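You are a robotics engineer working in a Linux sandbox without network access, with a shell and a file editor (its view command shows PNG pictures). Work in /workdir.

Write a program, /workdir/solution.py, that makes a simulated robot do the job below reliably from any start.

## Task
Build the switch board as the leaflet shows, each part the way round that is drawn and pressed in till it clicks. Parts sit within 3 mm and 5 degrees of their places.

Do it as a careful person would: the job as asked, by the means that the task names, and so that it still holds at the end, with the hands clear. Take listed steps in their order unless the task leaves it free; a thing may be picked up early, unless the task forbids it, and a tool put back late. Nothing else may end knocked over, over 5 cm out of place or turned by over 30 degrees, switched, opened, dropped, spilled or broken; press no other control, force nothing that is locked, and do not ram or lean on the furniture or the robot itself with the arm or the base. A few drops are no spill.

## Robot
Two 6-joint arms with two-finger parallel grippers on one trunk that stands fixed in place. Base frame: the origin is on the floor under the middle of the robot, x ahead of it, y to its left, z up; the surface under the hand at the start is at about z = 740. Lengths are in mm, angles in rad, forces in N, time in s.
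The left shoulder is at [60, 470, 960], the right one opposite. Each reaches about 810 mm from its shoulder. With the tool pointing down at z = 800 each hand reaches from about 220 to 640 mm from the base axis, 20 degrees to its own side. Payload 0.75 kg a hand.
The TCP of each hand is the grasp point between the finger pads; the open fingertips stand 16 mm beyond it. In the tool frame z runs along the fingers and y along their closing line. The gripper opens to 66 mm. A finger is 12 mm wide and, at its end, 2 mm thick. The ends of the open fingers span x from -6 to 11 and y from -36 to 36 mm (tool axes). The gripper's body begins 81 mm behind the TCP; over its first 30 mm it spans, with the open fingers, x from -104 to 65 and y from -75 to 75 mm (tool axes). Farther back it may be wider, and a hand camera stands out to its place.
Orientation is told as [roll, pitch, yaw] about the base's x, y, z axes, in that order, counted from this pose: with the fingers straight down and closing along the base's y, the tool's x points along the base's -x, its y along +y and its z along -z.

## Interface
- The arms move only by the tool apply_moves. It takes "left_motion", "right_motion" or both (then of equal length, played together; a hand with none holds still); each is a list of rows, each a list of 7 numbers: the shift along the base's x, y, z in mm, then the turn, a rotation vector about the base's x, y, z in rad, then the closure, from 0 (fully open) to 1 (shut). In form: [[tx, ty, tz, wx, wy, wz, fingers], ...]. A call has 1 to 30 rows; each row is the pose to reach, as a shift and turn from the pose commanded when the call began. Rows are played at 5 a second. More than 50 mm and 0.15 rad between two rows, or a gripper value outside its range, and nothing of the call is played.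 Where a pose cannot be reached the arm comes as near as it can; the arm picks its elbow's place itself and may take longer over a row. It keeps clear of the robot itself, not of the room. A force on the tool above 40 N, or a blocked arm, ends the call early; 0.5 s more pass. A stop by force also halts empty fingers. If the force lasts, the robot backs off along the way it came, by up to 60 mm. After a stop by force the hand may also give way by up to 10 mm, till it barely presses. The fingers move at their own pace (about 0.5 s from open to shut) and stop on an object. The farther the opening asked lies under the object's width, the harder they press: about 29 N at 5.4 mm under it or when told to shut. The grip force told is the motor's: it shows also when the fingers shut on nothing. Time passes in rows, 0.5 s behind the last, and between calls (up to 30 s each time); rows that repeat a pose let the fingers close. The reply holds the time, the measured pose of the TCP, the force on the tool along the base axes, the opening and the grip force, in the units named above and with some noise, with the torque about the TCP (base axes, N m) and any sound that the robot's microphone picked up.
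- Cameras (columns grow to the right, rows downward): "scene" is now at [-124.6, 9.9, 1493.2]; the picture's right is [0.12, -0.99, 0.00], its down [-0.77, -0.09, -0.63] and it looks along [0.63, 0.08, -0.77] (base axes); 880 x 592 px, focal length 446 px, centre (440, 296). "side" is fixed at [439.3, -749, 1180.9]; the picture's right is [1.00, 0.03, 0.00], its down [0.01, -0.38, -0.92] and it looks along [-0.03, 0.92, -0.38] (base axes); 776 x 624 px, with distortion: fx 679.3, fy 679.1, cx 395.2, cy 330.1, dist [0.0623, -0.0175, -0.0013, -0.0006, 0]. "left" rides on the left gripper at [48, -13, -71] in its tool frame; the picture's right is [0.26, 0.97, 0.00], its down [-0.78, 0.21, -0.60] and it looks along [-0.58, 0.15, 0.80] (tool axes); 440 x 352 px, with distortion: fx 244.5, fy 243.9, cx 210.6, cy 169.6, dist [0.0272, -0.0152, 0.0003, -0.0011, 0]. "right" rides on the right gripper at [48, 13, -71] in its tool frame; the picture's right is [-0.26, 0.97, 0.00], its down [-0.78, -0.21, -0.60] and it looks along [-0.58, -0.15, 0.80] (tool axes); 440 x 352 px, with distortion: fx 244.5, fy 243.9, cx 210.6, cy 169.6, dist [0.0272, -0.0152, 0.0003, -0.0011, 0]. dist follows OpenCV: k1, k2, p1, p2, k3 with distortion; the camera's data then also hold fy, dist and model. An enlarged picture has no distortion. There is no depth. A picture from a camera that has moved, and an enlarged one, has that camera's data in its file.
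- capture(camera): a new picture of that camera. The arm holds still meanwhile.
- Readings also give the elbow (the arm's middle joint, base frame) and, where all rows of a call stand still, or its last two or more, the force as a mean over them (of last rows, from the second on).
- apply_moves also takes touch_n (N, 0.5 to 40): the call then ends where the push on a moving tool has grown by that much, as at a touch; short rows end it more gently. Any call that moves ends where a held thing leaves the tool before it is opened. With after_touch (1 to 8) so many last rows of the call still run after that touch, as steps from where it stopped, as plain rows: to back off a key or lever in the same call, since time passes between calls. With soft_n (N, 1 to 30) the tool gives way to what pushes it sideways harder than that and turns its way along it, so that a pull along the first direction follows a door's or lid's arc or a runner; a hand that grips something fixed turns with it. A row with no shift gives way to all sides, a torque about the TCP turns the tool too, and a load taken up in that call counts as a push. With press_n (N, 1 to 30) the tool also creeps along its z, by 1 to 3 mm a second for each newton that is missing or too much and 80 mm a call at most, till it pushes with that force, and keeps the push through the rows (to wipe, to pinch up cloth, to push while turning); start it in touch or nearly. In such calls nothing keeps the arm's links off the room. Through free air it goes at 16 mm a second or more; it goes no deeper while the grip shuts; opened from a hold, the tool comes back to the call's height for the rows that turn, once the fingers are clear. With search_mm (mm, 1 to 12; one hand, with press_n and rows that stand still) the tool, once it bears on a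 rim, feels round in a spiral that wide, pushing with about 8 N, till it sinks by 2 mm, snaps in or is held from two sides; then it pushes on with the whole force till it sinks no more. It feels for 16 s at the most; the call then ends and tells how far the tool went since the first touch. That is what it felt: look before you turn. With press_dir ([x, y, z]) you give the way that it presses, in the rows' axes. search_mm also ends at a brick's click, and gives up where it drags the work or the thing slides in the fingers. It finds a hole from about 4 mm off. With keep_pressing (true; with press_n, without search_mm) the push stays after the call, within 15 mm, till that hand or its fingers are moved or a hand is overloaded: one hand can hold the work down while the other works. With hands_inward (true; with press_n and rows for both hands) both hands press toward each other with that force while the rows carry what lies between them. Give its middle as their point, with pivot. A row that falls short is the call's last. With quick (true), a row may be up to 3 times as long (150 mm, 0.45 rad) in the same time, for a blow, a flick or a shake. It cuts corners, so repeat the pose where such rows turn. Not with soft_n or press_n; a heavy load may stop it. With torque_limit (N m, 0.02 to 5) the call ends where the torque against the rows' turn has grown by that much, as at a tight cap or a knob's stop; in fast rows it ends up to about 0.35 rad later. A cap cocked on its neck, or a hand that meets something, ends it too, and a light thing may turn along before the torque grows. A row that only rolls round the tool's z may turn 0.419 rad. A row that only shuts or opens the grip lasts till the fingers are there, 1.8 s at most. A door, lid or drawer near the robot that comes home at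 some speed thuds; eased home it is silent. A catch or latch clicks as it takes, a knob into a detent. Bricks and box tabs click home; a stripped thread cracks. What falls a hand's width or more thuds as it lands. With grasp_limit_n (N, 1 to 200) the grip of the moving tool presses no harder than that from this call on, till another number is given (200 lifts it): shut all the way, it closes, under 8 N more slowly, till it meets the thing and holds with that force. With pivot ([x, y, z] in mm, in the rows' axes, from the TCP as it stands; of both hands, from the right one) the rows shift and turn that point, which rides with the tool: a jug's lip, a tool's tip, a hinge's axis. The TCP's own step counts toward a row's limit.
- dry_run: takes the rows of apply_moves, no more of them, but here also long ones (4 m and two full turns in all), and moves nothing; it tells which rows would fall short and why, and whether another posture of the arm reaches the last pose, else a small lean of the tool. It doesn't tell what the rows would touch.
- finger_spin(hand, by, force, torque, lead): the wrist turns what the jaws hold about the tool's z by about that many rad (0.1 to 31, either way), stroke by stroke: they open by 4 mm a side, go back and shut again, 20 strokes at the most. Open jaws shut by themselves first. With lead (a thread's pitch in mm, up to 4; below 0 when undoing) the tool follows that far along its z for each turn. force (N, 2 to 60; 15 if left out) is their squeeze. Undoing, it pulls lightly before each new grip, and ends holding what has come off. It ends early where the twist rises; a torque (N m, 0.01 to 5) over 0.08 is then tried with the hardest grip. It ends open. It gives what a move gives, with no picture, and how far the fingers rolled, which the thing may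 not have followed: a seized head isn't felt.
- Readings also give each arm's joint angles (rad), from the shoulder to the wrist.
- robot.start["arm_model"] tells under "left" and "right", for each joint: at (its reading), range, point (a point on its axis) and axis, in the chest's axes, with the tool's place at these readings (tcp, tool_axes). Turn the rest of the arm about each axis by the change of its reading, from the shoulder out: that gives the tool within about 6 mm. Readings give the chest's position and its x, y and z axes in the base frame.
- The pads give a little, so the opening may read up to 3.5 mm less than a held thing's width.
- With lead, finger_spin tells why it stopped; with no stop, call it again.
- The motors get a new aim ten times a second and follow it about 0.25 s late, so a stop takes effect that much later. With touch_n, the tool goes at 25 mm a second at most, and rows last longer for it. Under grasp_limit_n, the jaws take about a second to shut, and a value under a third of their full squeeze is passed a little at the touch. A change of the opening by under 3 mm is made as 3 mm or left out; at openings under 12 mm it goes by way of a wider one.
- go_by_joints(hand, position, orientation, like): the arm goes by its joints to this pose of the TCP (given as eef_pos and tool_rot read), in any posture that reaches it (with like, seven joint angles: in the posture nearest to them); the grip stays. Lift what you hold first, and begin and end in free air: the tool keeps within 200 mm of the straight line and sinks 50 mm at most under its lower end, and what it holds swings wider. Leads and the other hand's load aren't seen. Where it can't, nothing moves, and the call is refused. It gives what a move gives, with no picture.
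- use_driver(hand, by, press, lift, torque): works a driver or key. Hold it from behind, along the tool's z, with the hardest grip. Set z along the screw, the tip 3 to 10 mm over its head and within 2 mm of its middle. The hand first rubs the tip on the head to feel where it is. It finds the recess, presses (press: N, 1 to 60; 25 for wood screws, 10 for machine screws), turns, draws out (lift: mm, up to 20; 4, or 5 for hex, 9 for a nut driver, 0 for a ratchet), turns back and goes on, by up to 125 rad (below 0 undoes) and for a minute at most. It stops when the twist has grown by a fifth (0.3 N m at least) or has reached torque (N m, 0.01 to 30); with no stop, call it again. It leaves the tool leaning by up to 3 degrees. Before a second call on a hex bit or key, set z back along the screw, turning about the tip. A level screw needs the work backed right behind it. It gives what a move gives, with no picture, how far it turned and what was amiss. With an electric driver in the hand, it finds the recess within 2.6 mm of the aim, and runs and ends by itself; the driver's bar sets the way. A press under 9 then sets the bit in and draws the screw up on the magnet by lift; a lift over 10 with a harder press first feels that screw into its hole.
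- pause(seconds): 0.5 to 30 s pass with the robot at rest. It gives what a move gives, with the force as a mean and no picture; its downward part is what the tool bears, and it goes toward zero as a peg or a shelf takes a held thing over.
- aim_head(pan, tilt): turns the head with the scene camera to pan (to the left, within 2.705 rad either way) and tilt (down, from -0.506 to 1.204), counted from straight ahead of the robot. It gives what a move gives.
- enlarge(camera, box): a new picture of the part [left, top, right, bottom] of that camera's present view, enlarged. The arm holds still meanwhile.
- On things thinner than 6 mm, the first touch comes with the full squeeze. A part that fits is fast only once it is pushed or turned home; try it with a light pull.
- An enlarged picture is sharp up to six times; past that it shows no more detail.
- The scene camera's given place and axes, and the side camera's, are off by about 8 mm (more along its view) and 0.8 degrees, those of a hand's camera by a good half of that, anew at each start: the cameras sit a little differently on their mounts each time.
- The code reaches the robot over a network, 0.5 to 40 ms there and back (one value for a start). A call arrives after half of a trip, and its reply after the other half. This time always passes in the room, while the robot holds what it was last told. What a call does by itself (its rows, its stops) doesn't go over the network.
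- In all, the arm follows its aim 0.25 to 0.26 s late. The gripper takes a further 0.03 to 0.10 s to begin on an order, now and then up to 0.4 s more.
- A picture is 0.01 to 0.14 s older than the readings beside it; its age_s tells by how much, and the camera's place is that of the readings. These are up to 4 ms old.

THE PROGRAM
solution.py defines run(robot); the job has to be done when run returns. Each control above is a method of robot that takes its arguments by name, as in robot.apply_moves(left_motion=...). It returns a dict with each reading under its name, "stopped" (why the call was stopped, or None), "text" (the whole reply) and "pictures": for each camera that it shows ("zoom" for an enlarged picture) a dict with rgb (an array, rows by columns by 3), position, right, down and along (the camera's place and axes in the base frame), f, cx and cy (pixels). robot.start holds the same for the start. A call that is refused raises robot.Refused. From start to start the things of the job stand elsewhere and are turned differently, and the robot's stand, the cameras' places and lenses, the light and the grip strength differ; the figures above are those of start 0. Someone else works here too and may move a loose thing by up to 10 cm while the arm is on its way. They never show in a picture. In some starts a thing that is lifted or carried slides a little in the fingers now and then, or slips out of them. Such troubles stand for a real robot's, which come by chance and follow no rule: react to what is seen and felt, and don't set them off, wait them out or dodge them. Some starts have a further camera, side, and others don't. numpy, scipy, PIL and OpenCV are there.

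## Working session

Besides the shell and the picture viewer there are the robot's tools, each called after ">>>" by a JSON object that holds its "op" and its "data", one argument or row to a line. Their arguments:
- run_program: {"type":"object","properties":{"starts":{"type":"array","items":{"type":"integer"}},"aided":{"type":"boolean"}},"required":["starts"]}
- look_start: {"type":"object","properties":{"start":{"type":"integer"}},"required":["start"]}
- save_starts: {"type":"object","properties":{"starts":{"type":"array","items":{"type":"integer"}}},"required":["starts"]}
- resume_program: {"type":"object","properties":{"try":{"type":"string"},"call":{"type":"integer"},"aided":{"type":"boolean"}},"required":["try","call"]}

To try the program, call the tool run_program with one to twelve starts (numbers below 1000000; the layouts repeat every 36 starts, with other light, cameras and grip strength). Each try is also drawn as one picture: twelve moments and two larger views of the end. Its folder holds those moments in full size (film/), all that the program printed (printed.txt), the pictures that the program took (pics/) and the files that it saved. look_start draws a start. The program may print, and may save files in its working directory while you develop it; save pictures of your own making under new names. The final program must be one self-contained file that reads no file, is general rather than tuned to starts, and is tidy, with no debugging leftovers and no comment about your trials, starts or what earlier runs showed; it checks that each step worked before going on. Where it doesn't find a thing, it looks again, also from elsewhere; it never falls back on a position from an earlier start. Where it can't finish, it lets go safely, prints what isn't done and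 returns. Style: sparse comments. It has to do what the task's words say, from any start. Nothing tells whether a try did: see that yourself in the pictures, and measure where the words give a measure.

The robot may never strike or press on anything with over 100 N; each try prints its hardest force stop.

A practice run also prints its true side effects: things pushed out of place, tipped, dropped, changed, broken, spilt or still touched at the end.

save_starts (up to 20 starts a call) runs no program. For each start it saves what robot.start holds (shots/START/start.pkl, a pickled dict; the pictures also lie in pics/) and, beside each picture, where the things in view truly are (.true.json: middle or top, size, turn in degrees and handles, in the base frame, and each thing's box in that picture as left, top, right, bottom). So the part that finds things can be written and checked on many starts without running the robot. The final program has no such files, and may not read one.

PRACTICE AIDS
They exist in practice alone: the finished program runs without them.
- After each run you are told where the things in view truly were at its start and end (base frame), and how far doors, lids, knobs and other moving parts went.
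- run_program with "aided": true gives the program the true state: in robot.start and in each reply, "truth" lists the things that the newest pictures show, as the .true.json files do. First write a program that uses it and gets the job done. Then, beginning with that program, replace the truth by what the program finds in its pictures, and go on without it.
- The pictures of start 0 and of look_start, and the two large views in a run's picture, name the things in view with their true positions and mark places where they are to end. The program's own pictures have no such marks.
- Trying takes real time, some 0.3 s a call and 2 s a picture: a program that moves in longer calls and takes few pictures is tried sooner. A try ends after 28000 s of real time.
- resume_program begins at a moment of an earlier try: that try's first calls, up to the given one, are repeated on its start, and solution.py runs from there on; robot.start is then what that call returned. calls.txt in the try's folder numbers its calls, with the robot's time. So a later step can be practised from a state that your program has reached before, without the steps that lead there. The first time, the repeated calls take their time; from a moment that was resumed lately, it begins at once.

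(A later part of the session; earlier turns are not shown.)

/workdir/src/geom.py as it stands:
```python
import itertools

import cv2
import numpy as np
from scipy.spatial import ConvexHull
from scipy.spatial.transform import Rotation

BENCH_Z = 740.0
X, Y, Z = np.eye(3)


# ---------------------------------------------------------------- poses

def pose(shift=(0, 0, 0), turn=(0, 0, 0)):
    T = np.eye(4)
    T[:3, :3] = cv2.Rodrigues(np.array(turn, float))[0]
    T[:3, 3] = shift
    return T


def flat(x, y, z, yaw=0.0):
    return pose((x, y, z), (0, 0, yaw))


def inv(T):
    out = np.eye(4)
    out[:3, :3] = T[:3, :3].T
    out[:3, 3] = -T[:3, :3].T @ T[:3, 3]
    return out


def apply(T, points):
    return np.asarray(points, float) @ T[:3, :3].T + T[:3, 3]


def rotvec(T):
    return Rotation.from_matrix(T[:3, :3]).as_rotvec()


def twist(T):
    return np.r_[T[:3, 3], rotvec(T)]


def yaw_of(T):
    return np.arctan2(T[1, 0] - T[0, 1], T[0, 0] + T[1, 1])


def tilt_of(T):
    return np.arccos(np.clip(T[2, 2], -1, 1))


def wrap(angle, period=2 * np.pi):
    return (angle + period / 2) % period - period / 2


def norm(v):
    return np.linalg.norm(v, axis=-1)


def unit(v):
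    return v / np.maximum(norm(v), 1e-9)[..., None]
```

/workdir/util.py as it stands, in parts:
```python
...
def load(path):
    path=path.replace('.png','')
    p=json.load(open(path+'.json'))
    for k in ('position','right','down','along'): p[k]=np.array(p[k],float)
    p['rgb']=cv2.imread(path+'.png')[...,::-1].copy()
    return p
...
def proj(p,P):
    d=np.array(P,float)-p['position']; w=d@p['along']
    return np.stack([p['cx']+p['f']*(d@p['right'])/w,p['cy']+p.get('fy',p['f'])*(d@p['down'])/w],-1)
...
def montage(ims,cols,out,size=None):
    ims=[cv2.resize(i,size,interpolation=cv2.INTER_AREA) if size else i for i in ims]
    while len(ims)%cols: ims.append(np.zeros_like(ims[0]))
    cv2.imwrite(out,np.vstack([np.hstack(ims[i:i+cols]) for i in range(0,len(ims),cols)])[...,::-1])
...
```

```bash
cd /workdir && cat src/track.py src/parts.py
```

```text
from geom import *


# ---------------------------------------------------------------- shapes

PAINT = {
    'bench': (105, 135, 115), 'white': (232, 231, 224), 'black': (36, 37, 38), 'slate': (66, 65, 68),
    'grey': (160, 162, 165), 'steel': (135, 138, 143), 'knob': (100, 104, 112), 'beige': (210, 195, 145),
    'blue': (45, 75, 160), 'green': (45, 145, 65), 'brass': (175, 140, 45), 'red': (205, 60, 60),
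    'orange': (220, 140, 50), 'wood': (122, 78, 52), 'pine': (132, 96, 58),
}
PAINTS = list(PAINT)
COLOURS = np.array(list(PAINT.values()), float)


def block(paint, length, width, z0, z1, x=0.0, y=0.0):
    corners = itertools.product((x - length / 2, x + length / 2), (y - width / 2, y + width / 2), (z0, z1))
    return paint, np.array(list(corners))


def disc(paint, diameter, z0, z1, x=0.0, y=0.0, sides=12, top=None):
    a = np.arange(sides) * 2 * np.pi / sides
    rings = [np.c_[x + d / 2 * np.cos(a), y + d / 2 * np.sin(a), np.full(sides, z)]
             for d, z in ((diameter, z0), (top or diameter, z1))]
    return paint, np.vstack(rings)


class Shape:
    """A rigid thing made of painted convex solids."""

    def __init__(self, *solids):
        planes, paints, first, edges = [], [], [], []
        for paint, corners in solids:
            hull = ConvexHull(corners)
            faces, face_of = np.unique(hull.equations.round(5) + 0.0, axis=0, return_inverse=True)
            first.append(len(planes))
            planes += list(faces)
            paints += [PAINTS.index(paint)] * len(faces)
            for i, k in itertools.product(range(len(face_of)), range(3)):
                if face_of[i] < face_of[hull.neighbors[i, k]]:
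                    edges.append(corners[np.delete(hull.simplices[i], k)])
        self.planes, self.paints, self.first = np.array(planes), np.array(paints), np.array(first)
        self.edges = np.array(edges)
        self.corners = np.vstack([corners for _, corners in solids])
        self.low, self.high = self.corners.min(0), self.corners.max(0)
        self.middle, self.radius = (self.low + self.high) / 2, norm(self.high - self.low) / 2

    def edge_points(self, step):
        a, b = self.edges[:, 0], self.edges[:, 1]
        counts = np.diff(np.r_[0, np.cumsum(norm(b - a)) / step].round()).astype(int)
        which = np.repeat(np.arange(len(a)), counts)
        share = (np.arange(len(which)) - (np.cumsum(counts) - counts)[which] + 0.5) / counts[which]
        return a[which] + share[:, None] * (b - a)[which], unit(b - a)[which]

    def cast(self, origin, rays):
        """Distance to the first face that each ray meets, and that face."""
        slope = rays @ self.planes[:, :3].T + 1e-12
        t = -(self.planes[:, :3] @ origin + self.planes[:, 3]) / slope
        entering = np.where(slope < 0, t, -1e9)
        enter = np.maximum.reduceat(entering, self.first, axis=1)
        leave = np.minimum.reduceat(np.where(slope > 0, t, 1e9), self.first, axis=1)
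        depth = np.where((enter < leave) & (enter > 0), enter, 1e9).min(1)
        return depth, np.abs(entering - depth[:, None]).argmin(1)

    def distance(self, points):
        """Lower bound of the distance from the surface, negative inside."""
        d = points @ self.planes[:, :3].T + self.planes[:, 3]
        return np.maximum.reduceat(d, self.first, axis=1).min(1)


def cast(things, origin, rays):
    """Depth, paint, face normal and owner of what each ray meets among (shape, pose) pairs."""
    depth = (BENCH_Z - origin[2]) / np.minimum(rays[:, 2], -1e-3)
    depth, paint, owner = depth + 30, np.zeros(len(rays), int), np.full(len(rays), -1)
    normal = np.tile(Z, (len(rays), 1))
    for k, (shape, T) in enumerate(things):
        centre = apply(T, shape.middle) - origin
        near = np.flatnonzero(centre @ centre - np.maximum(rays @ centre, 0) ** 2 < shape.radius ** 2)
        if len(near):
            d, face = shape.cast(apply(inv(T), origin), rays[near] @ T[:3, :3])
            hit = d < depth[near]
            near, face = near[hit], face[hit]
            depth[near], paint[near], owner[near] = d[hit], shape.paints[face], k
            normal[near] = shape.planes[face, :3] @ T[:3, :3].T
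    return depth, paint, normal, owner


def shaded(paint, normal):
    return COLOURS[paint] * (0.68 + 0.32 * normal[:, 2:])


# ---------------------------------------------------------------- fitting shapes to pictures

class View:
    """A picture without distortion, and the pose of its camera."""

    def __init__(self, picture, T=None):
        self.rgb = cv2.GaussianBlur(picture['rgb'].astype(np.float32), (0, 0), 0.7)
        self.f = picture['f']
        self.centre = np.array([picture['cx'], picture['cy']]) - 0.5
        self.size = np.array(self.rgb.shape[1::-1])
        self.told = np.eye(4)
        axes = np.c_[picture['right'], picture['down'], picture['along']]
        self.told[:3] = np.c_[Rotation.from_matrix(axes).as_matrix(), picture['position']]
        self.T = self.told if T is None else T
        self.hidden = np.zeros(self.rgb.shape[:2], np.uint8)

    def project(self, points):
        p = apply(inv(self.T), points)
        return self.centre + self.f * p[..., :2] / np.maximum(p[..., 2:], 1.0)

    def rays(self, pixels):
        return unit(np.c_[(pixels - self.centre) / self.f, np.ones(len(pixels))]) @ self.T[:3, :3].T

    def sample(self, pixels, image=None):
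        grid = pixels.astype(np.float32).reshape(len(pixels), -1, 2)
        image = self.rgb if image is None else image
        out = cv2.remap(image, grid, None, cv2.INTER_LINEAR, borderMode=cv2.BORDER_REPLICATE)
        return out.reshape(pixels.shape[:-1] + image.shape[2:])

    def shows(self, pixels, border=3):
        inside = ((pixels > border) & (pixels < self.size - 1 - border)).all(-1)
        column, row = np.moveaxis(np.clip(pixels.round().astype(int), 0, self.size - 1), -1, 0)
        return inside & (self.hidden[row, column] == 0)


class Outline:
    """The edges of some things that a view should show, with the change of colour across each."""

    def __init__(self, view, things, others=(), spacing=4.0):
        self.view = view
        origin = view.T[:3, 3]
        points, along = [], []
        for shape, T in things:
            p, d = shape.edge_points(spacing * norm(apply(T, shape.middle) - origin) / view.f)
            points.append(apply(T, p))
            along.append(d @ T[:3, :3].T)
        points, along = np.vstack(points), np.vstack(along)
        keep = view.shows(view.project(points)) & (norm(np.cross(along, unit(points - origin))) > 0.3)
        points, along = points[keep], along[keep]
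        scene = list(things) + list(others)
        keep = cast(scene, origin, unit(points - origin))[0] > norm(points - origin) - 0.3
        points, along = points[keep], along[keep]
        pixels = view.project(points)
        across = unit(view.project(points + 0.1 * along) - pixels)[:, ::-1] * (1, -1)
        (_, paint0, normal0, _), (_, paint1, normal1, _) = (
            cast(scene, origin, view.rays(pixels + side * across)) for side in (-1.5, 1.5))
        step = shaded(paint1, normal1) - shaded(paint0, normal0)
        keep = (paint0 != paint1) | (norm(normal1 - normal0) > 0.6)
        self.points, self.pixels, self.across, self.step = points[keep], pixels[keep], across[keep], step[keep]

    def strength(self, slope):
        """How well colour slopes, given per edge point, agree with the expected change."""
        expected = np.einsum('nkc,nc->nk', slope, unit(self.step).astype(np.float32))
        doubt = np.clip(1.2 - norm(self.step) / 90, 0.0, 0.8)[:, None]
        return np.maximum(expected, doubt * norm(slope))

    def best_shifts(self, reach, count):
        """The shifts in the picture, up to reach pixels, at which the edges match best."""
        stride = max(1.0, reach / 14)
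        image = cv2.GaussianBlur(self.view.rgb, (0, 0), 0.6 * stride)
        line = np.arange(-np.ceil(reach / stride), np.ceil(reach / stride) + 1) * stride
        shifts = np.stack(np.meshgrid(line, line), -1).reshape(-1, 2)
        at, half = self.pixels[:, None] + shifts, stride * self.across[:, None]
        s = self.strength(self.view.sample(at + half, image) - self.view.sample(at - half, image))
        score = (s / (s + 30)).mean(0) * (1 - 0.15 * (norm(shifts) / reach) ** 2)
        grid = score.reshape(len(line), -1)
        peaks = np.flatnonzero(grid >= cv2.dilate(grid, np.ones((3, 3))))
        return shifts[peaks[np.argsort(-score[peaks])[:count]]]

    def find(self, reach):
        """Offsets and weights of the three best edges across each point."""
        line = np.arange(-np.ceil(reach) - 2, np.ceil(reach) + 3)
        at = self.pixels[:, None] + line[:, None] * self.across[:, None]
        side = self.across[:, None, ::-1] * (1, -1)
        profile = sum(self.view.sample(at + k * side) for k in (-1, 0, 1)) / 3
        s = self.strength(profile[:, 2:] - profile[:, :-2])
        before, middle, after = s[:, :-2], s[:, 1:-1], s[:, 2:]
        peak = (middle > before) & (middle >= after) & (middle > 4)
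        offset = line[2:-2] + 0.5 * (after - before) / np.maximum(2 * middle - before - after, 1e-3) * peak
        weight = peak * middle ** 2 / (middle ** 2 + (9 + 0.12 * norm(self.step)[:, None]) ** 2)
        best = np.argsort(-weight, axis=1)[:, :3]
        return np.take_along_axis(offset, best, 1), np.take_along_axis(weight, best, 1)


def placed(T, things):
    return [(shape, T @ local) for shape, local in things]


class Fit:
    """Pose of a rigid group of things that best matches the edges in the views.

    sigma says how far (mm, rad) the pose may lie from the prior, along the prior's own axes."""

    def __init__(self, views, things, prior, sigma, others=(), start=None, reaches=(6, 3, 2), spacing=4.0):
        self.T = prior if start is None else start
        self.score, self.count = 0.0, 0
        stiffness = np.diag(1 / np.square(sigma))
        self.cov = np.linalg.inv(stiffness)
        for reach in reaches:
            outlines = [Outline(view, placed(self.T, things), others, spacing) for view in views]
            found = [(o, apply(inv(self.T), o.points), *o.find(reach)) for o in outlines if len(o.points) > 5]
            if not found:
                self.score, self.count = 0.0, 0
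                return
            for width in np.geomspace(reach * 0.7, max(0.6, reach * 0.2), 5):
                J, miss, weight = (np.concatenate(x) for x in zip(*(self.terms(*f, width) for f in found)))
                H = (J.T * weight) @ J / width ** 2 + stiffness
                step = np.linalg.solve(H, (J.T * weight) @ miss / width ** 2 - stiffness @ twist(inv(prior) @ self.T))
                self.T = self.T @ pose(step[:3], step[3:])
            self.score, self.count, self.cov = weight.mean(), len(weight), np.linalg.inv(H)

    def terms(self, outline, local, offsets, weights, width):
        view = outline.view
        C = inv(view.T) @ self.T
        p = apply(C, local)
        pixels = view.centre + view.f * p[:, :2] / p[:, 2:]
        miss = offsets - ((pixels - outline.pixels) * outline.across).sum(1)[:, None]
        weights = weights * np.exp(-0.5 * (miss / width) ** 2)
        slope = np.c_[outline.across, -(outline.across * p[:, :2]).sum(1) / p[:, 2]] * view.f / p[:, 2:] @ C[:3, :3]
        mean = (miss * weights).sum(1) / (weights.sum(1) + 1e-9)
        return np.c_[slope, np.cross(local, slope)], mean, weights.max(1)


def search(view, things, prior, sigma, reach, others=(), count=4):
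    """The best fit in one view when the things may show up to reach pixels from where they are expected."""
    outline = Outline(view, placed(prior, things), others, spacing=6)
    starts = [prior]
    if len(outline.points) > 10:
        depth = np.median(apply(inv(view.T), outline.points)[:, 2])
        starts = [pose(view.T[:3, :2] @ shift * depth / view.f) @ prior for shift in outline.best_shifts(reach, count)]
    reaches = (12, 7, 4, 2) if reach > 20 else (6, 3, 2)
    return max((Fit([view], things, prior, sigma, others, start, reaches) for start in starts), key=lambda f: f.score)


def mask(view, things, margin=4):
    """Leaves the part of a view that these things cover out of all fits."""
    u, v = np.meshgrid(np.arange(0, view.size[0], 4) + 1.5, np.arange(0, view.size[1], 4) + 1.5)
    covered = cast(things, view.T[:3, 3], view.rays(np.c_[u.ravel(), v.ravel()]))[3].reshape(u.shape) >= 0
    covered = cv2.resize(covered.astype(np.uint8), None, fx=4, fy=4, interpolation=cv2.INTER_NEAREST)
    view.hidden = cv2.dilate(covered, np.ones((2 * margin + 1,) * 2))[:view.size[1], :view.size[0]]
from track import *


# ---------------------------------------------------------------- the kit
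# Axes of every part as it sits in the board: x to the back, y to the left, z up.

def ring(paint, length, width, hole_length, hole_width, z0, z1, x=0.0, y=0.0):
    ends = [block(paint, (length - hole_length) / 2, width, z0, z1, x + s * (length + hole_length) / 4, y)
            for s in (-1, 1)]
    sides = [block(paint, length, (width - hole_width) / 2, z0, z1, x, y + s * (width + hole_width) / 4)
             for s in (-1, 1)]
    return ends + sides


def body(width):
    return block('black', 39.25, width, 0.8, 18)


def module(paint, slots=1):
    return [block(paint, 44.2, 22.3 * slots - 0.6, 17.8, 28.3), body(PITCH * slots - 4.5)]


def rocker(paint):
    profile = ((0, 28), (0, 28.7), (20, 32), (20, 28))
    return module(paint) + [(paint, np.array([(s * x, y, z) for x, z in profile for y in (-9, 9)])) for s in (-1, 1)]


def link(paint):
    return [block(paint, 13.7, 49.7, 0.4, 14.8), block('brass', 8.9, 43.8, 14.8, 21)]


def grid_frame():
    solids = ring('steel', 166, 204, 129.8, 176.2, -4, 0)
    solids += [block('steel', 50.2, 204, -4, 0), block('grey', 11.4, 119.5, 0, 11.7)]
    for x, ribs in ((ROW, (2, 1, -1, -2, -3)), (-ROW, (3, 2, 1, -1, -2, -3))):
        solids += [block('steel', 41, 3.8, -4, 0, x, k * PITCH) for k in ribs]
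    return solids


def back_box():
    solids = ring('wood', 166, 204, 151, 189, 5, 51.7) + [block('wood', 160, 200, 5, 9.6), block('pine', 194, 232, 0, 5)]
    for paint, y in (('blue', 45), ('green', -45)):
        solids += ring(paint, 21.3, 57.4, 15, 51, 9.6, 16.4, 0, y)
    for sx, sy in itertools.product((-1, 1), repeat=2):
        solids += [block('pine', 44, 13, 5, 21, sx * 74.5, sy * 109), block('pine', 13, 44, 5, 21, sx * 90, sy * 93.5)]
    return solids


ROW, PITCH = 45.0, 22.5
SHAPES = {
    'box': Shape(*back_box()),
    'frame': Shape(*grid_frame()),
    'cover': Shape(*ring('beige', 174, 212, 136.1, 181.4, -7, 0), *ring('beige', 43.9, 190, 13.9, 121.7, -7, 0)),
    'neutral link': Shape(*link('blue')),
    'earth link': Shape(*link('green')),
    'outlet': Shape(*module('white', 2), disc('black', 8.5, 27, 28.4, 11.1),
                    disc('black', 6.2, 27, 28.4, -8.9, 9.5), disc('black', 6.2, 27, 28.4, -8.9, -9.5)),
    'regulator': Shape(*module('white', 2), disc('grey', 6, 28, 34.5), disc('grey', 6, 34.5, 38.5, top=2.6)),
    'switch': Shape(*rocker('white')),
    'bell push': Shape(*rocker('beige'), disc('blue', 12, 28, 31.5)),
    'neon': Shape(*module('white'), block('red', 27.3, 13.3, 28, 29.6)),
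    'aerial outlet': Shape(*module('grey'), disc('brass', 9.5, 28, 33.5)),
    'fuse base': Shape(*ring('slate', 44.3, 21.9, 26.5, 10.4, 17.8, 28.5), body(18)),
    'fuse carrier': Shape(block('orange', 31, 13.5, 8, 18.7), block('white', 26, 9.5, 0.6, 8)),
    'knob': Shape(disc('knob', 29.1, 0, 13.5, sides=24)),
}

TIP = np.array([3.4, 0.0, 16.2])


def finger(side, length):
    """A finger of the shut gripper, in tool axes."""
    return 'black', np.array([TIP + (x, side * y, -d) for d in (0, length)
                              for x in (5.05 + 0.199 * d, -5.05 - 0.35 * d) for y in (0.098 * d, 1.42 + 0.454 * d)])


FINGERS = {side: Shape(finger(side, 70)) for side in (-1, 1)}


def fingers(tool, opening):
    return [(shape, tool @ pose(side * opening / 2 * Y)) for side, shape in FINGERS.items()]
```

```bash
cd /workdir && cat src/arm.py src/w0.py
```

```text
from kin import *


# ---------------------------------------------------------------- one arm

DOWN = pose(turn=np.pi * Y)
JOINT_STIFFNESS = np.array([43, 265, 227, 78, 37, 10.4]) * 1000.0


class Setback(Exception):
    """A step did not work out and has to be tried afresh."""


def gap(goal, T, point=(0, 0, 0)):
    """Shift of a point and turn, both along the base axes, that take T to goal."""
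    return np.r_[apply(goal, point) - apply(T, point), rotvec(goal @ inv(T))]


def between(A, B, share):
    T = pose(turn=share * rotvec(B @ inv(A))) @ A
    T[:3, 3] = A[:3, 3] + share * (B - A)[:3, 3]
    return T


class Arm:
    """Moves one arm in true poses: learns its calibration errors and takes up the slack in its joints."""

    def __init__(self, robot, side):
        self.robot, self.side = robot, side
        self.errors = np.zeros(18)
        self.doubt = np.diag(np.repeat([0.035, 0.035, 10, 0.015, 1, 0.008], 3) ** 2)
        self.read(robot.start)
        self.aim, self.way = self.q.copy(), np.zeros(6)
        self.closure = 1 - min(self.opening, 66) / 66
        self.told_mount = inv(forward(side, self.q)) @ View(robot.start['pictures'][side]).told
        self.mount = self.told_mount

    def read(self, reply):
        self.q = np.delete(reply[self.side + '_joint angles'], 2)
        T = pose(reply[self.side + '_eef_pos'], Rotation.from_euler('xyz', reply[self.side + '_tool_rot']).as_rotvec())
        self.sharpen(T @ DOWN)
        self.opening = reply[self.side + '_opening']
        self.force = np.array(reply[self.side + '_contact_force'])
        self.reply = reply

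    def sharpen(self, T):
        """Refines the rounded joint readings with a reading of the tool's pose."""
        scale = np.repeat([0.15, 0.0007], 3)
        A = np.vstack([jacobian(self.side, self.q) / scale[:, None], np.eye(6) / 0.0015])
        miss = np.r_[gap(T, forward(self.side, self.q)) / scale, np.zeros(6)]
        self.q = self.q + np.linalg.lstsq(A, miss, rcond=None)[0]

    def tool_at(self, q):
        e = self.errors
        foot = pose(shoulder(self.side))
        return foot @ pose(e[6:9], e[9:12]) @ inv(foot) @ forward(self.side, q + e[:6]) @ pose(e[12:15], e[15:])

    def solve(self, T, like=None):
        """Joint readings for a true tool pose, with the wrist flipped as in like, and the spare reach."""
        e = self.errors
        foot = pose(shoulder(self.side))
        q, spare = inverse(self.side, foot @ inv(pose(e[6:9], e[9:12])) @ inv(foot) @ T @ inv(pose(e[12:15], e[15:])))
        flipped = np.r_[q[:3], wrap(q[3] + np.pi), -q[4], wrap(q[5] + np.pi)]
        cost = (lambda c: abs(c[3]) + 0.5 * abs(c[5])) if like is None else (lambda c: np.abs(c - like).sum())
        return min(q - e[:6], flipped - e[:6], key=cost), spare

    @property
    def tool(self):
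        return self.tool_at(self.q)

    def learn(self, true_tool, cov):
        """Updates the joint, base and tool errors from one measured pose of the tool."""
        prior = self.errors
        for _ in range(3):
            T = self.tool
            base = np.eye(6)
            base[:3, 3:] = np.cross(np.eye(3), T[:3, 3] - shoulder(self.side)).T
            H = np.c_[jacobian(self.side, self.q + self.errors[:6]), base, np.kron(np.eye(2), T[:3, :3])]
            gain = self.doubt @ H.T @ np.linalg.inv(H @ self.doubt @ H.T + cov + np.diag(np.repeat([0.4, 0.002], 3) ** 2))
            self.errors = prior + gain @ (gap(true_tool, T) + H @ (self.errors - prior))
        self.doubt = self.doubt - gain @ H @ self.doubt

    def slack(self, q):
        out = norm((apply(forward(self.side, q), -100 * Z) - shoulder(self.side))[:2])
        return np.array([4, 0.037 * out, 3.5, 4, 6, 4]) / 1000

    def lead(self, q, force):
        return JOINT_STIFFNESS ** -1 * (np.array(force, float) @ jacobian(self.side, q, TIP)[:3])

    def follow(self, path, opening=None, force=(0, 0, 0), free=True, **options):
        """Plays a list of joint targets, each led by the slack and by the spring of the given force."""
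        if opening is not None:
            self.closure = float(np.clip(1 - opening / 66, 0, 1))
        aims, before = [], self.q
        for q in path:
            step = q - before
            self.way = np.where(np.abs(step) > 0.001, np.sign(step), self.way)
            before = np.where(np.abs(step) > 0.001, q, before)
            aims.append(np.clip(q + self.way * self.slack(q) + self.lead(q, force), Q_LOW, Q_HIGH))
        rows = []
        for a, b in zip([self.aim] + aims, aims):
            for count in itertools.count(1):
                line = np.linspace(a, b, count + 1)
                poses = [forward(self.side, q) for q in line]
                steps = np.array([gap(B, A) for A, B in zip(poses, poses[1:])])
                if norm(steps[:, :3]).max() < 45 and norm(steps[:, 3:]).max() < 0.145:
                    break
            rows += list(line[1:])
        last = norm(steps[-1, :3]) + 200 * norm(steps[-1, 3:])
        rows += rows[-1:] * (4 if last > 12 else 2 if last > 2 else 1)
        start = self.q
        for k in range(0, len(rows), 30):
            origin = forward(self.side, self.aim)
            motion = [[*gap(forward(self.side, q), origin), self.closure] for q in rows[k:k + 30]]
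            reply = self.robot.apply_moves(**{self.side + '_motion': motion}, **options)
            self.read(reply)
            self.aim = rows[k:k + 30][-1]
            if reply['stopped']:
                self.aim, self.way = self.q.copy(), np.zeros(6)
                raise Setback(reply['stopped'])
        LOG.append(dict(side=self.side, goal=path[-1], aim=self.aim, way=self.way, q=self.q, start=start, free=free, tool=self.tool, force=self.force, push=force, text=reply['text'], tag=TAG[0]))  # DEV
        if free:
            slack, lead = self.slack(self.q), self.aim - self.q
            moved = (self.q - start) * self.way > 0.002
            self.aim = self.aim + 0.6 * (np.where(moved, self.way * slack, np.clip(lead, -slack, slack)) - lead)

    def line(self, A, B, step=30.0):
        miss = gap(B, A)
        count = int(max(norm(miss[:3]) / step, norm(miss[3:]) / 0.12)) + 1
        path = [self.q]
        for k in range(count):
            path.append(self.solve(between(A, B, (k + 1) / count), path[-1])[0])
        return path[1:]

    def move(self, goal, step=30.0, **options):
        self.follow(self.line(self.tool, goal, step), **options)

    def settle(self, goal, point=TIP, within=0.5, tries=5):
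        for _ in range(tries):
            miss = gap(goal, self.tool, point)
            if norm(miss[:2]) < within and abs(miss[2]) < 3 * within and norm(miss[3:]) < 0.025 * within:
                return
            self.move(goal)

    def grip(self, opening, **options):
        self.closure = float(np.clip(1 - opening / 66, 0, 1))
        rows = [[0, 0, 0, 0, 0, 0, self.closure]] * 2
        self.read(self.robot.apply_moves(**{self.side + '_motion': rows}, **options))

    def look(self, box=(0, 0, 440, 352)):
        picture = self.robot.enlarge(camera=self.side, box=[float(v) for v in box])['pictures']['zoom']
        view = View(picture)
        self.sharpen(view.told @ inv(self.told_mount))
        view.T = self.tool @ self.mount
        LOG.append(dict(side=self.side, pic=picture, T=view.T, tool=self.tool, q=self.q, opening=self.opening, tag=TAG[0], time=self.reply['time_s']))  # DEV
        return view

    def calibrate_camera(self):
        """Finds the true mount of the hand camera from the outline of the open fingers."""
        view = self.look()
        whole, ends = (Shape(*[('black', finger(k, length)[1] + k * self.opening / 2 * Y) for k in (-1, 1)])
                       for length in (70, 36))
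        whole.edges = ends.edges
        fit = search(view, [(whole, np.eye(4))], self.tool, np.repeat([3, 0.004], 3), 25)
        if fit.score > 0.4:
            self.mount = inv(fit.T) @ view.T
        return fit.score > 0.4

    def locate(self, things, held=()):
        """Takes a picture, and learns from the known things in it where the hand truly is."""
        view = self.look()
        mask(view, fingers(self.tool, self.opening) + list(held))
        pivot = pose(self.tool[:3, 3])
        fit = search(view, placed(inv(pivot), things), pivot, np.repeat([10, 0.08], 3), 35)
        before = self.tool
        if fit.score > 0.4:
            self.learn(pivot @ inv(fit.T) @ self.tool, 4 * fit.cov)
        print('locate', self.side, round(fit.score, 2), gap(pivot @ inv(fit.T) @ before, before)[:3].round(1))  # DEV
        view.T = self.tool @ self.mount
        mask(view, fingers(self.tool, self.opening), 2)
        return view


LOG, TAG = [], [None]  # DEV
from arm import *
import pickle,traceback
np.set_printoptions(precision=1,suppress=True,linewidth=200)
W0=[('neutral link', [388.7047, 19.8301, 740.0, 0.0, 0.0, -0.0351]), ('earth link', [412.3951, 94.7487, 740.0, 0.0, 0.0, 0.1373]), ('outlet', [436.1251, 563.4462, 740.0, -0.0, -0.0, -2.3438]), ('outlet', [348.6093, -67.1193, 740.0, 0.0, 0.0, 2.3094]), ('regulator', [351.6217, 432.564, 740.0, -0.0, -0.0, -2.8461]), ('switch', [506.6979, 570.1704, 740.0, -0.0, -0.0, -2.5126]), ('switch', [344.1955, 190.6173, 740.0, 0.0, 0.0, 2.2531]), ('switch', [342.6027, 3.558, 740.0, 0.0, 0.0, -1.365]), ('switch', [448.4077, -12.848, 740.0, 0.0, 0.0, -0.3136]), ('switch', [381.1963, -231.8359, 740.0, -0.0, -0.0, -2.4101]), ('switch', [371.7612, -181.7112, 740.0, 0.0, 0.0, -0.04]), ('fuse base', [362.743, 83.273, 740.0, 0.0, 0.0, -1.5156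]), ('neon', [419.8189, 221.2906, 740.0, 0.0, 0.0, 1.3792]), ('bell push', [454.3283, -89.2485, 740.0, -0.0, -0.0, -2.4063]), ('aerial outlet', [429.7891, 427.2664, 740.0, 0.0, 0.0, 0.9764]), ('knob', [435.5725, -151.2505, 740.0, 0.0, 0.0, 0.0]), ('fuse carrier', [355.9287, 302.4065, 740.0, 0.0, 0.0, 1.2361]), ('box', [554.5162, 139.9142, 740.0, 0.0, 0.0, 0.0004]), ('frame', [588.9123, 385.3288, 756.8097, -0.0232, -0.026, -1.6469]), ('cover', [580.1062, -144.7209, 760.3706, 0.0, 0.0, 0.0004])]
class Th:
    def __init__(s,n,t): s.kind=n; s.shape=SHAPES[n]; s.T=pose(t[:3],t[3:])
I4=np.eye(4)
def deg(g): return np.r_[g[:3],np.degrees(g[3:])]
def pairs(ths,but=()): return [(t.shape,t.T) for t in ths if t not in but]
def hand(tip,az,tilt): return flat(*tip,az)@pose(turn=-tilt*Y)@DOWN@pose(-TIP)
def up(T,d): return pose(d*Z)@T
def transit(a,T):
    z=apply(a.tool,TIP)[2]; p=a.line(a.tool,up(a.tool,870-z)) if z<860 else []
    H=up(T,max(0,870-apply(T,TIP)[2])); q=a.solve(T)[0]
    a.follow(p+[a.solve(H,q)[0],q])
def begin(robot,world,side):
    A={s:Arm(robot,s) for s in SIDES}
    for s in SIDES:
        if s!=side: A[s].follow([A[s].solve(hand((300,-560*SIDES[s],1000),0,0))[0]])
    a=A[side]; k=-SIDES[side]
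    a.follow([a.solve(hand((400,180*k,900),0,0))[0]],opening=66); print('cal',a.calibrate_camera()); a.locate(pairs(world))
    for P,az,t in (((420,100*k,880),-1.2*k,.3),((520,200*k,880),.2*k,.5),((380,280*k,860),.6*k,0)):
        a.follow([a.solve(hand(P,az,t))[0]]); a.locate(pairs(world))
    return a
def refit(v,th,world,sig=(3,3,.7,.01,.01,.1),reach=12):
    f=search(v,[(th.shape,I4)],th.T,sig,reach,pairs(world,[th])); print(' fit',th.kind,round(f.score,2),deg(twist(inv(th.T)@f.T))); th.T=f.T; return f
def pick(a,th,world,G,width,force=200,lift=35):
    TAG[0]='pick'; a.closure=1-min(66,width+16)/66
    transit(a,up(th.T@G,35)); v=a.locate(pairs(world)); refit(v,th,world)
    a.move(up(th.T@G,8),step=8); a.move(th.T@G); a.settle(th.T@G,within=.7); print(' at grip',deg(gap(th.T@G,a.tool,TIP)),'q',np.degrees(a.q))
    a.grip(0,grasp_limit_n=force); H=inv(a.tool)@th.T; print(' opening',a.opening,a.reply[a.side+'_grip_force'])
    a.move(up(a.tool,lift),step=8); return H
def inhand(a,th,world,H,H0):
    v=a.look(); mask(v,fingers(a.tool,a.opening),2)
    f=search(v,[(th.shape,I4)],a.tool@H,(3,3,3,.15,.15,.15),25,pairs(world,[th])+fingers(a.tool,a.opening)); H=inv(a.tool)@f.T
    print('  inhand t',a.reply['time_s'],'open',a.opening,round(f.score,2),deg(twist(inv(H0)@H))); return H,v
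```

```bash
cd /workdir && cat src/x4.py; echo ------; cat src/x5.py; echo -----; cat an15.py; echo ----; cat util.py; cat bundle.py | head -60; ls runs
```

```text
from w0 import *
def sounds(a): return [l for l in a.reply['text'].split('\n') if not l.startswith(('left','right','chest','head','time'))]
def put(a,th,world,H,S,entry,deep,board):
    H0=H; TAG[0]='put'
    transit(a,up(S,entry+20)@inv(H)); th.T=a.tool@H
    a.locate(pairs(world,[th]),[(th.shape,a.tool@H)])
    H,v=inhand(a,th,world,H,H0)
    a.move(up(S,entry+6)@inv(H),step=6); a.settle(up(S,entry+5)@inv(H),H[:3,3])
    H,v=inhand(a,th,world,H,H0)
    f=Fit([v],placed(inv(S),pairs(board)),S,(1.5,1.5,1.5,.005,.005,.005),[(th.shape,a.tool@H)]); print(' board',round(f.score,2),deg(twist(inv(S)@f.T))); S=f.T
    for h in np.arange(entry+2,deep-.1,-3):
        a.move(up(S,h)@inv(H),free=h>entry); print('  down',h,deg(twist(inv(S)@a.tool@H)),a.force,sounds(a))
    H,v=inhand(a,th,world,H,H0); th.T=a.tool@H
    a.grip(a.opening+10,grasp_limit_n=200); print(sounds(a)); a.move(up(a.tool,25),step=8)
    v=a.look(); mask(v,fingers(a.tool,a.opening),2); refit(v,th,world,(2,2,6,.05,.05,.03),18); print(' rests',deg(twist(inv(S)@th.T))); return S
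def press(a,th,world,S,P,tilt,top=25):
    TAG[0]='press'; P=apply(th.T,P); d=P-shoulder(a.side); T=hand(P+5*np.sin(tilt)*Z,np.arctan2(d[1],d[0]),tilt)
    a.move(up(T,20),opening=0); a.move(up(T,5),step=6); a.settle(up(T,3),within=1); a.move(T)
    for F in range(3,top,3):
        goal=T.copy(); goal[2,3]+=apply(a.tool,TIP)[2]-apply(T,TIP)[2]-1
        a.follow([a.solve(goal,a.q)[0]],force=(0,0,-F),free=False); print('  press',F,deg(gap(a.tool,T,TIP)),a.force,sounds(a))
        if sounds(a): break
    a.follow([a.q]); a.move(up(a.tool,25),step=8,opening=50)
    v=a.look(); mask(v,fingers(a.tool,a.opening),2); refit(v,th,world,(2,2,6,.05,.05,.03),18); print(' pressed',deg(twist(inv(S)@th.T)))

R=np.radians
def turned(a,th,G):
    if th.kind=='knob':
        d=th.T[:3,3]-shoulder(a.side); th.T=flat(*th.T[:3,3],np.arctan2(d[1],d[0]))
    else: th.T=max((th.T,th.T@flat(0,0,0,np.pi)),key=lambda T:a.solve(T@G)[1])
def build(robot,world):
    a=begin(robot,world,'left'); box,frame=world[17],world[18]
    print('PART frame'); H=pick(a,frame,world,hand((0,0,3),R(90),R(-7)),12)
    S=put(a,frame,world,H,box.T@flat(0,0,55.7),7,-3,[box]); press(a,frame,world,S,(0,0,11.7),R(15))
    for k,x,y,z,G,tilt,w,entry,deep,P in ((4,-45,0,-17.8,hand((0,0,22.5),0,0),0,44,17.8,7,(-9,0,28.3)),
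        (11,45,-56.25,-17.8,hand((0,0,24),0,R(35)),30,22,17.8,7,(0,0,28.5)),
        (12,45,-78.75,-17.8,hand((1,-2,23),R(-64),R(45)),35,48,17.8,10,(0,0,29.6)),
        (16,45,-56.25,2.7,hand((0,0,14),0,R(35)),30,14,8,1,(0,0,18.7)),
        (15,-45,0,10.5,hand((0,0,8),0,R(45)),10,29,10,0,(0,0,13.5))):
        th=world[k]; print('PART',th.kind); turned(a,th,G); S=frame.T@flat(x,y,z,R(-60) if k==15 else 0)
        try:
            H=pick(a,th,world,G,w); S=put(a,th,world,H,S,entry,deep,[box,frame]+[t for t in world if t is not th and t.T[2,3]>770 and t is not frame]); press(a,th,world,S,P,R(tilt))
        except Setback as e: print(e); a.move(up(a.tool,30))
        robot.enlarge(camera='side',box=[420,260,620,420])
def droop(robot,world):
    for side,k,Gs in (('left',18,((hand((0,-50,4),R(90),R(45)),12),(hand((0,-25,4),R(90),R(45)),12))),
                      ('right',19,((hand((0,0,-4),R(90),R(15)),44),(hand((0,-45,-2),R(90),R(45)),44),(hand((0,-83.4,-3),0,R(30)),45)))):
        a=begin(robot,world,side); th=world[k]
        for G,w in Gs:
            print('TEST',th.kind,G[:3,3]); home=th.T
            H=H0=pick(a,th,world,G,w,lift=25); TAG[0]='hold'
            for i in range(3):
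                H,v=inhand(a,th,world,H,H0)
                if i<2: a.read(robot.pause(seconds=6))
            T=home@inv(H); a.move(up(T,8)); a.move(T); a.settle(T,within=.8); th.T=a.tool@H; a.grip(min(66,a.opening+14)); a.move(up(a.tool,60),step=10)
        a.move(up(a.tool,100)); robot.start.update({k:v for k,v in a.reply.items() if k!='pictures'})
        for s in SIDES: robot.start['pictures'][s]=robot.capture(camera=s)['pictures'][s]
def run(robot):
    world=[Th(*w) for w in W0]
    try: (build if abs(robot.start['pictures']['scene']['f']-446)<1 else droop)(robot,world)
    except Exception: print(traceback.format_exc())
    pickle.dump(LOG,open('log.pkl','wb')); print(' '*1500)
------
from w0 import *
FS=[445.7, 455.1, 364.1, 344.1]
def run(robot):
    k=int(np.argmin(np.abs(np.array(FS)-robot.start['pictures']['scene']['f']))); s='left'; a=Arm(robot,s); log=[]; rng=np.random.default_rng(0)
    b=Arm(robot,'right'); b.follow([b.solve(hand((300,-560,1000),0,0))[0]])
    T=hand((490,180,870),0,0) if k%2==0 else hand((600,75,870),0,.78)
    a.follow([a.solve(up(T,25))[0]]); a.move(T,step=5)
    print(robot.dry_run(left_motion=[[0,0,0,0,0,0,0]]))
    d=T[:3,3]-shoulder(s); rad=unit(d*[1,1,0]); tan=np.cross(Z,rad); cur=np.zeros(6)
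    def go(tag,rows):
        nonlocal cur
        rows=np.array(rows,float); r=robot.apply_moves(left_motion=[[*(x-cur),0] for x in rows]); cur=rows[-1]; a.read(r)
        log.append(dict(tag=tag,cmd=cur.copy(),q=a.q,T=forward(s,a.q),force=a.force,pos=np.array(r['left_eef_pos'])))
    six=lambda v:np.r_[v,0,0,0]
    if k<2:
        for name,ax,st in (('z',-Z,.7),('tan',tan,.35),('rad',rad,.35)):
            for i in [1]*18+[-1]*(22 if name!='z' else 0): go(name,[cur+six(ax*st*i)]*2)
        for i in range(12): go('down',[cur+six(-Z*2*(j+1)/3) for j in (0,1,2,2)])
    else:
        J=jacobian(s,a.q)
        for i in range(16):
            o=six(np.r_[rng.uniform(-1.5,1.5,2),0])*(i>4)
            go('runup',[o+six(h*Z) for h in (40,40,25,14,7,3,1,0,0)])
        for i in range(16):
            o=six(np.r_[rng.uniform(-1.5,1.5,2),0])*(i>4); dq=J@np.array([.01,-.01,.012,.015,.015,.015])
            go('shake',[o+dq*h for h in (1,1,.5,.2,0,0)])
        for i in range(16):
            o=six(np.r_[rng.uniform(-1.5,1.5,2),0])*(i>4); dq=J@np.array([.007,0,.009,.009,.009,.009])
            go('dither',[o+dq*h for h in (1,-.85,.7,-.55,.4,-.25,0,0)])
    pickle.dump(dict(log=log,rad=rad,tan=tan),open('log.pkl','wb'))
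-----
from bundle import *
from w0 import *
D=[]
def gfeat(s,q):
    T,pts,ax=chain(s,q); F=np.zeros((6,5))
    def tau(c,n): t=np.zeros(6); t[:n]=(np.cross(c-pts[:n],-Z)*ax[:n]).sum(1); return t
    w=pts[3]
    return np.c_[tau(pts[2],2),tau(w,3),tau(w+100*T[:3,2],6)-tau(w,6),tau(w+100*T[:3,0],6)-tau(w,6)]
for ri,run in enumerate(('007_start0','007_start36')):
  log=pickle.load(open(f'runs/{run}/log.pkl','rb'))
  for si,s in enumerate(SIDES):
    L=[l for l in log if l['side']==s]; a=Arm.__new__(Arm); a.side=s; prev=None
    for i,l in enumerate(L):
        a.read(l['r'])
        if prev is not None and a.q[2]>.5: D.append((ri*2+si,s,a.q,l['cmd'],np.clip((a.q-prev)/.004,-1,1),gfeat(s,a.q)))
        prev=a.q
def res(x,full=False):
    r=[]
    for k,s,q,c,w,G in D:
        o=x[k*6:k*6+6]; T=c@pose(turn=o[3:]/1000); T[:3,3]+=o[:3]; tau=G@x[24:28]/1000
        aim=q+(-tau*x[28:34]+w*(x[34:40]+x[40:46]*np.abs(tau)))/1000
        r.append(wrap(aim-inverse(s,T)[0])*1000)
    return np.array(r) if full else np.r_[np.ravel(r)/2,(x[28:34]-1e6/JOINT_STIFFNESS)/(1e6/JOINT_STIFFNESS)*10,x[40:46]*.03]
x0=np.r_[np.zeros(24),1,1,1,0,1e6/JOINT_STIFFNESS,4,10,4,4,6,4,np.zeros(6)]
so=least_squares(res,x0,loss='soft_l1',max_nfev=8); x=so.x
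np.set_printoptions(precision=2)
print(x[:24].reshape(4,6)); print('mass',x[24:28],'\ncompl',x[28:34],1e6/JOINT_STIFFNESS,'\nslack',x[34:40],x[40:46]); r=res(x,1); print(r.std(0),np.median(np.abs(r),0)*1.48)
c=np.array([jacobian(d[1],d[2],TIP)@e/1000 for d,e in zip(D,r)]); print(c.std(0)); print(np.corrcoef(r.T))
----
import json,numpy as np,cv2,glob,pickle
def load(path):
    path=path.replace('.png','')
    p=json.load(open(path+'.json'))
    for k in ('position','right','down','along'): p[k]=np.array(p[k],float)
    p['rgb']=cv2.imread(path+'.png')[...,::-1].copy()
    return p
def back(p,u,v,z):
    d=p['along']+p['right']*(u-p['cx'])/p['f']+p['down']*(v-p['cy'])/p.get('fy',p['f'])
    return p['position']+d*(z-p['position'][2])/d[2]
def proj(p,P):
    d=np.array(P,float)-p['position']; w=d@p['along']
    return np.stack([p['cx']+p['f']*(d@p['right'])/w,p['cy']+p.get('fy',p['f'])*(d@p['down'])/w],-1)
def truth(s):
    things={}
    for f in glob.glob(f'/workdir/shots/{s%36}/pics/*.true.json'):
        for t in json.load(open(f))['things']:
            things[(t['name'],tuple(t['centre']))]=t
    return list(things.values())
def montage(ims,cols,out,size=None):
    ims=[cv2.resize(i,size,interpolation=cv2.INTER_AREA) if size else i for i in ims]
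    while len(ims)%cols: ims.append(np.zeros_like(ims[0]))
    cv2.imwrite(out,np.vstack([np.hstack(ims[i:i+cols]) for i in range(0,len(ims),cols)])[...,::-1])
def scatter(x,y,title,size=(330,240),c=None):
    im=np.full((size[1],size[0],3),255,np.uint8); x=np.array(x,float);y=np.array(y,float)
    for i,(a,b) in enumerate(zip((x-x.min())/(np.ptp(x)+1e-9),(y-y.min())/(np.ptp(y)+1e-9))): cv2.circle(im,(int(10+a*(size[0]-20)),int(size[1]-10-b*(size[1]-40))),2,(0,0,255) if c is None or c[i] else (255,0,0),-1)
    cv2.putText(im,f'{title} x {x.min():.2f}..{x.max():.2f} y {y.min():.1f}..{y.max():.1f}',(3,14),0,.42,(0,0,0),1,cv2.LINE_AA); im[:,-1]=0; im[-1]=0
    return im
import sys; sys.path.insert(0,'src')
from util import load,truth,montage
from track import *
from scipy.optimize import least_squares
import pickle
np.set_printoptions(precision=2,suppress=True,linewidth=200)
def draw(view,things,others=(),scale=1,col=(255,0,255),img=None):
    im=cv2.resize(view.rgb.astype(np.uint8),None,fx=scale,fy=scale,interpolation=cv2.INTER_CUBIC) if img is None else img
    o=Outline(view,things,others,spacing=5/scale)
    for p in o.pixels: cv2.circle(im,tuple((((p+.5)*scale-.5)*16).round().astype(int)),10,col,-1,cv2.LINE_AA,4)
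    return im
def bundle(views,objs,P,free,rounds=(8,5,3,2,2),sig=None):
    """views: list of (View, fn(P)->cam correction); objs: list of (fn(P)->solids, fn(P)->pose)"""
    P0=dict(P)
    for reach in rounds:
        shapes=[(Shape(*f(P)),g(P)) for f,g in objs]; obs=[]
        for vi,(v,c) in enumerate(views):
            v.T=v.told@c(P)
            for k,(s,T) in enumerate(shapes):
                if not v.shows(v.project(apply(T,s.corners))).any(): continue
                o=Outline(v,[(s,T)],shapes[:k]+shapes[k+1:],spacing=8)
                if len(o.points)<5: continue
                off,w=o.find(reach*max(1,v.f/2500)); w=w*np.exp(-.5*(off/(reach*.7*max(1,v.f/2500)))**2); j=w.argmax(1); i=np.arange(len(j)); off=off[i,j]; w=w[i,j]
                L=apply(inv(T),o.points); a,b=s.edges[:,0],s.edges[:,1]
                t=np.clip(((L[:,None]-a)*(b-a)).sum(-1)/((b-a)**2).sum(-1),0,1); e=norm(a+t[...,None]*(b-a)-L[:,None]).argmin(1); t=t[i,e]
                ia=norm(a[e][:,None]-s.corners).argmin(1); ib=norm(b[e][:,None]-s.corners).argmin(1)
                obs.append((vi,k,ia,ib,t[:,None],o.pixels+off[:,None]*o.across,o.across,np.sqrt(w)*min(1,2500/v.f)))
        def res(x):
            Q=dict(P); Q.update(zip(free,x)); C=[apply(g(Q),np.vstack([c for _,c in f(Q)])) for f,g in objs]
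            for v,c in views: v.T=v.told@c(Q)
            r=[((views[vi][0].project(C[k][ia]*(1-t)+C[k][ib]*t)-px)*n).sum(1)*w for vi,k,ia,ib,t,px,n,w in obs]
            return np.concatenate(r+[np.array([(Q[k]-P0[k])/(sig or {}).get(k,3) for k in free])])
        x=np.array([P[k] for k in free],float)
        for it in range(3):
            r=res(x); J=np.array([(res(x+1e-4*e)-r)/1e-4 for e in np.eye(len(x))]).T if it==0 else J
            W=1/(1+(r/(reach*.3))**2); W[-len(x):]=1; x=x-np.linalg.solve((J.T*W)@J,(J.T*W)@r)
        P.update(zip(free,x)); print(reach,len(r),np.median(np.abs(res(x))))
    return [(Shape(*f(P)),g(P)) for f,g in objs]
002_start1
004_start0
005_start0
005_start13
005_start30
005_start7
006_start0
007_start0
007_start36
008_start0
009_start0
009_start36
010_start0
010_start36
011_start0
011_start1
011_start2
011_start3
```

View /workdir/start0/pics/000_scene.png

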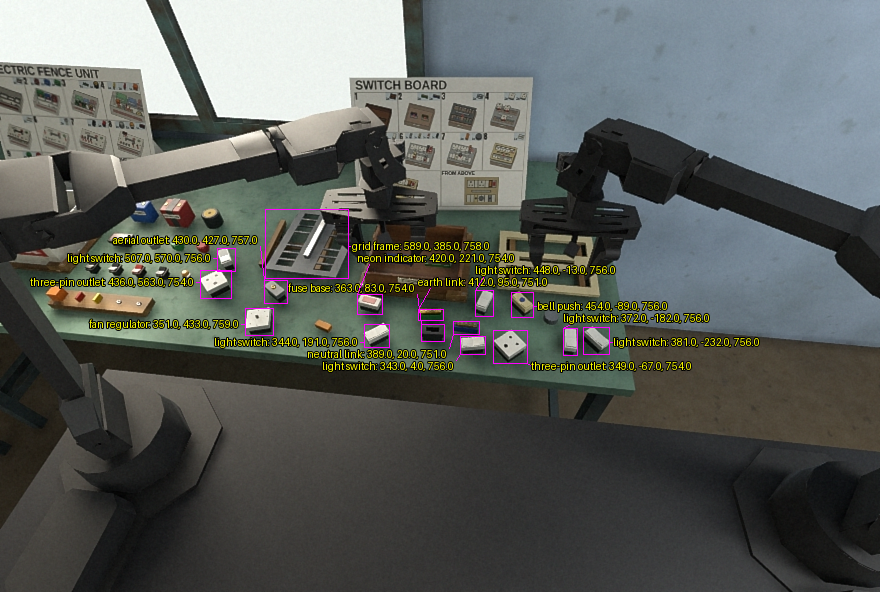

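```bash
cd /workdir && python3 -c "
from util import *
import numpy as np
ims=[]
for s in range(0,36,3):
    p=load(f'shots/{s+1}/pics/000_scene.png')
    x,y=np.meshgrid(np.arange(900,150,-3.),np.arange(900,-900,-3.),indexing='ij')
    g=proj(p,np.stack([x,y,0*x+740],-1)).astype(np.float32)
    ims.append(cv2.remap(p['rgb'],g,None,cv2.INTER_LINEAR))
    print(s+1,p['position'],p['f'],p['rgb'].shape)
montage(ims,3,'tmp/m.png')
p=load('runs/005_start0/pics/005_zoom.png'); print(p['rgb'].shape,p['f'])
"; ls runs/005_start0 runs/005_start0/pics; cat runs/005_start0/calls.txt | head -20
```

```text
1 [-130.4   28.3 1491.4] 455.1 (592, 880, 3)
4 [-122.4  -12.5 1496.8] 424.5 (592, 880, 3)
7 [-125.1  -30.5 1499.5] 365.7 (592, 880, 3)
10 [-122.2   16.9 1498. ] 421.1 (592, 880, 3)
13 [-121.8   -5.4 1496.4] 453.2 (592, 880, 3)
16 [-119.8   11.1 1500.2] 406.9 (592, 880, 3)
19 [-136.8   22.9 1482.4] 402.5 (592, 880, 3)
22 [-130.7   -2.2 1485. ] 347.4 (592, 880, 3)
25 [-128.9   10.8 1487.8] 443.7 (592, 880, 3)
28 [-128.9   -9.1 1487.6] 364.9 (592, 880, 3)
31 [-125.4    1.5 1491.4] 396.4 (592, 880, 3)
34 [-137.    14.6 1480.2] 411.7 (592, 880, 3)
(592, 880, 3) 1711.9
runs/005_start0:
calls.txt
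film
film.png
pics
printed.txt
solution.py

runs/005_start0/pics:
000_left.json
000_left.png
000_right.json
000_right.png
000_scene.json
000_scene.png
000_side.json
000_side.png
003_scene.json
003_scene.png
004_zoom.json
004_zoom.png
005_zoom.json
005_zoom.png
006_zoom.json
006_zoom.png
007_zoom.json
007_zoom.png
008_zoom.json
008_zoom.png
009_zoom.json
009_zoom.png
010_zoom.json
010_zoom.png
011_zoom.json
011_zoom.png
012_zoom.json
012_zoom.png
013_zoom.json
013_zoom.png
1 3.4 s apply_moves
2 4.4 s aim_head
3 4.5 s capture
4 4.5 s enlarge
5 4.5 s enlarge
6 4.5 s enlarge
7 4.5 s enlarge
8 4.6 s enlarge
9 4.6 s enlarge
10 4.6 s enlarge
11 4.6 s enlarge
12 4.7 s enlarge
13 4.7 s enlarge
```

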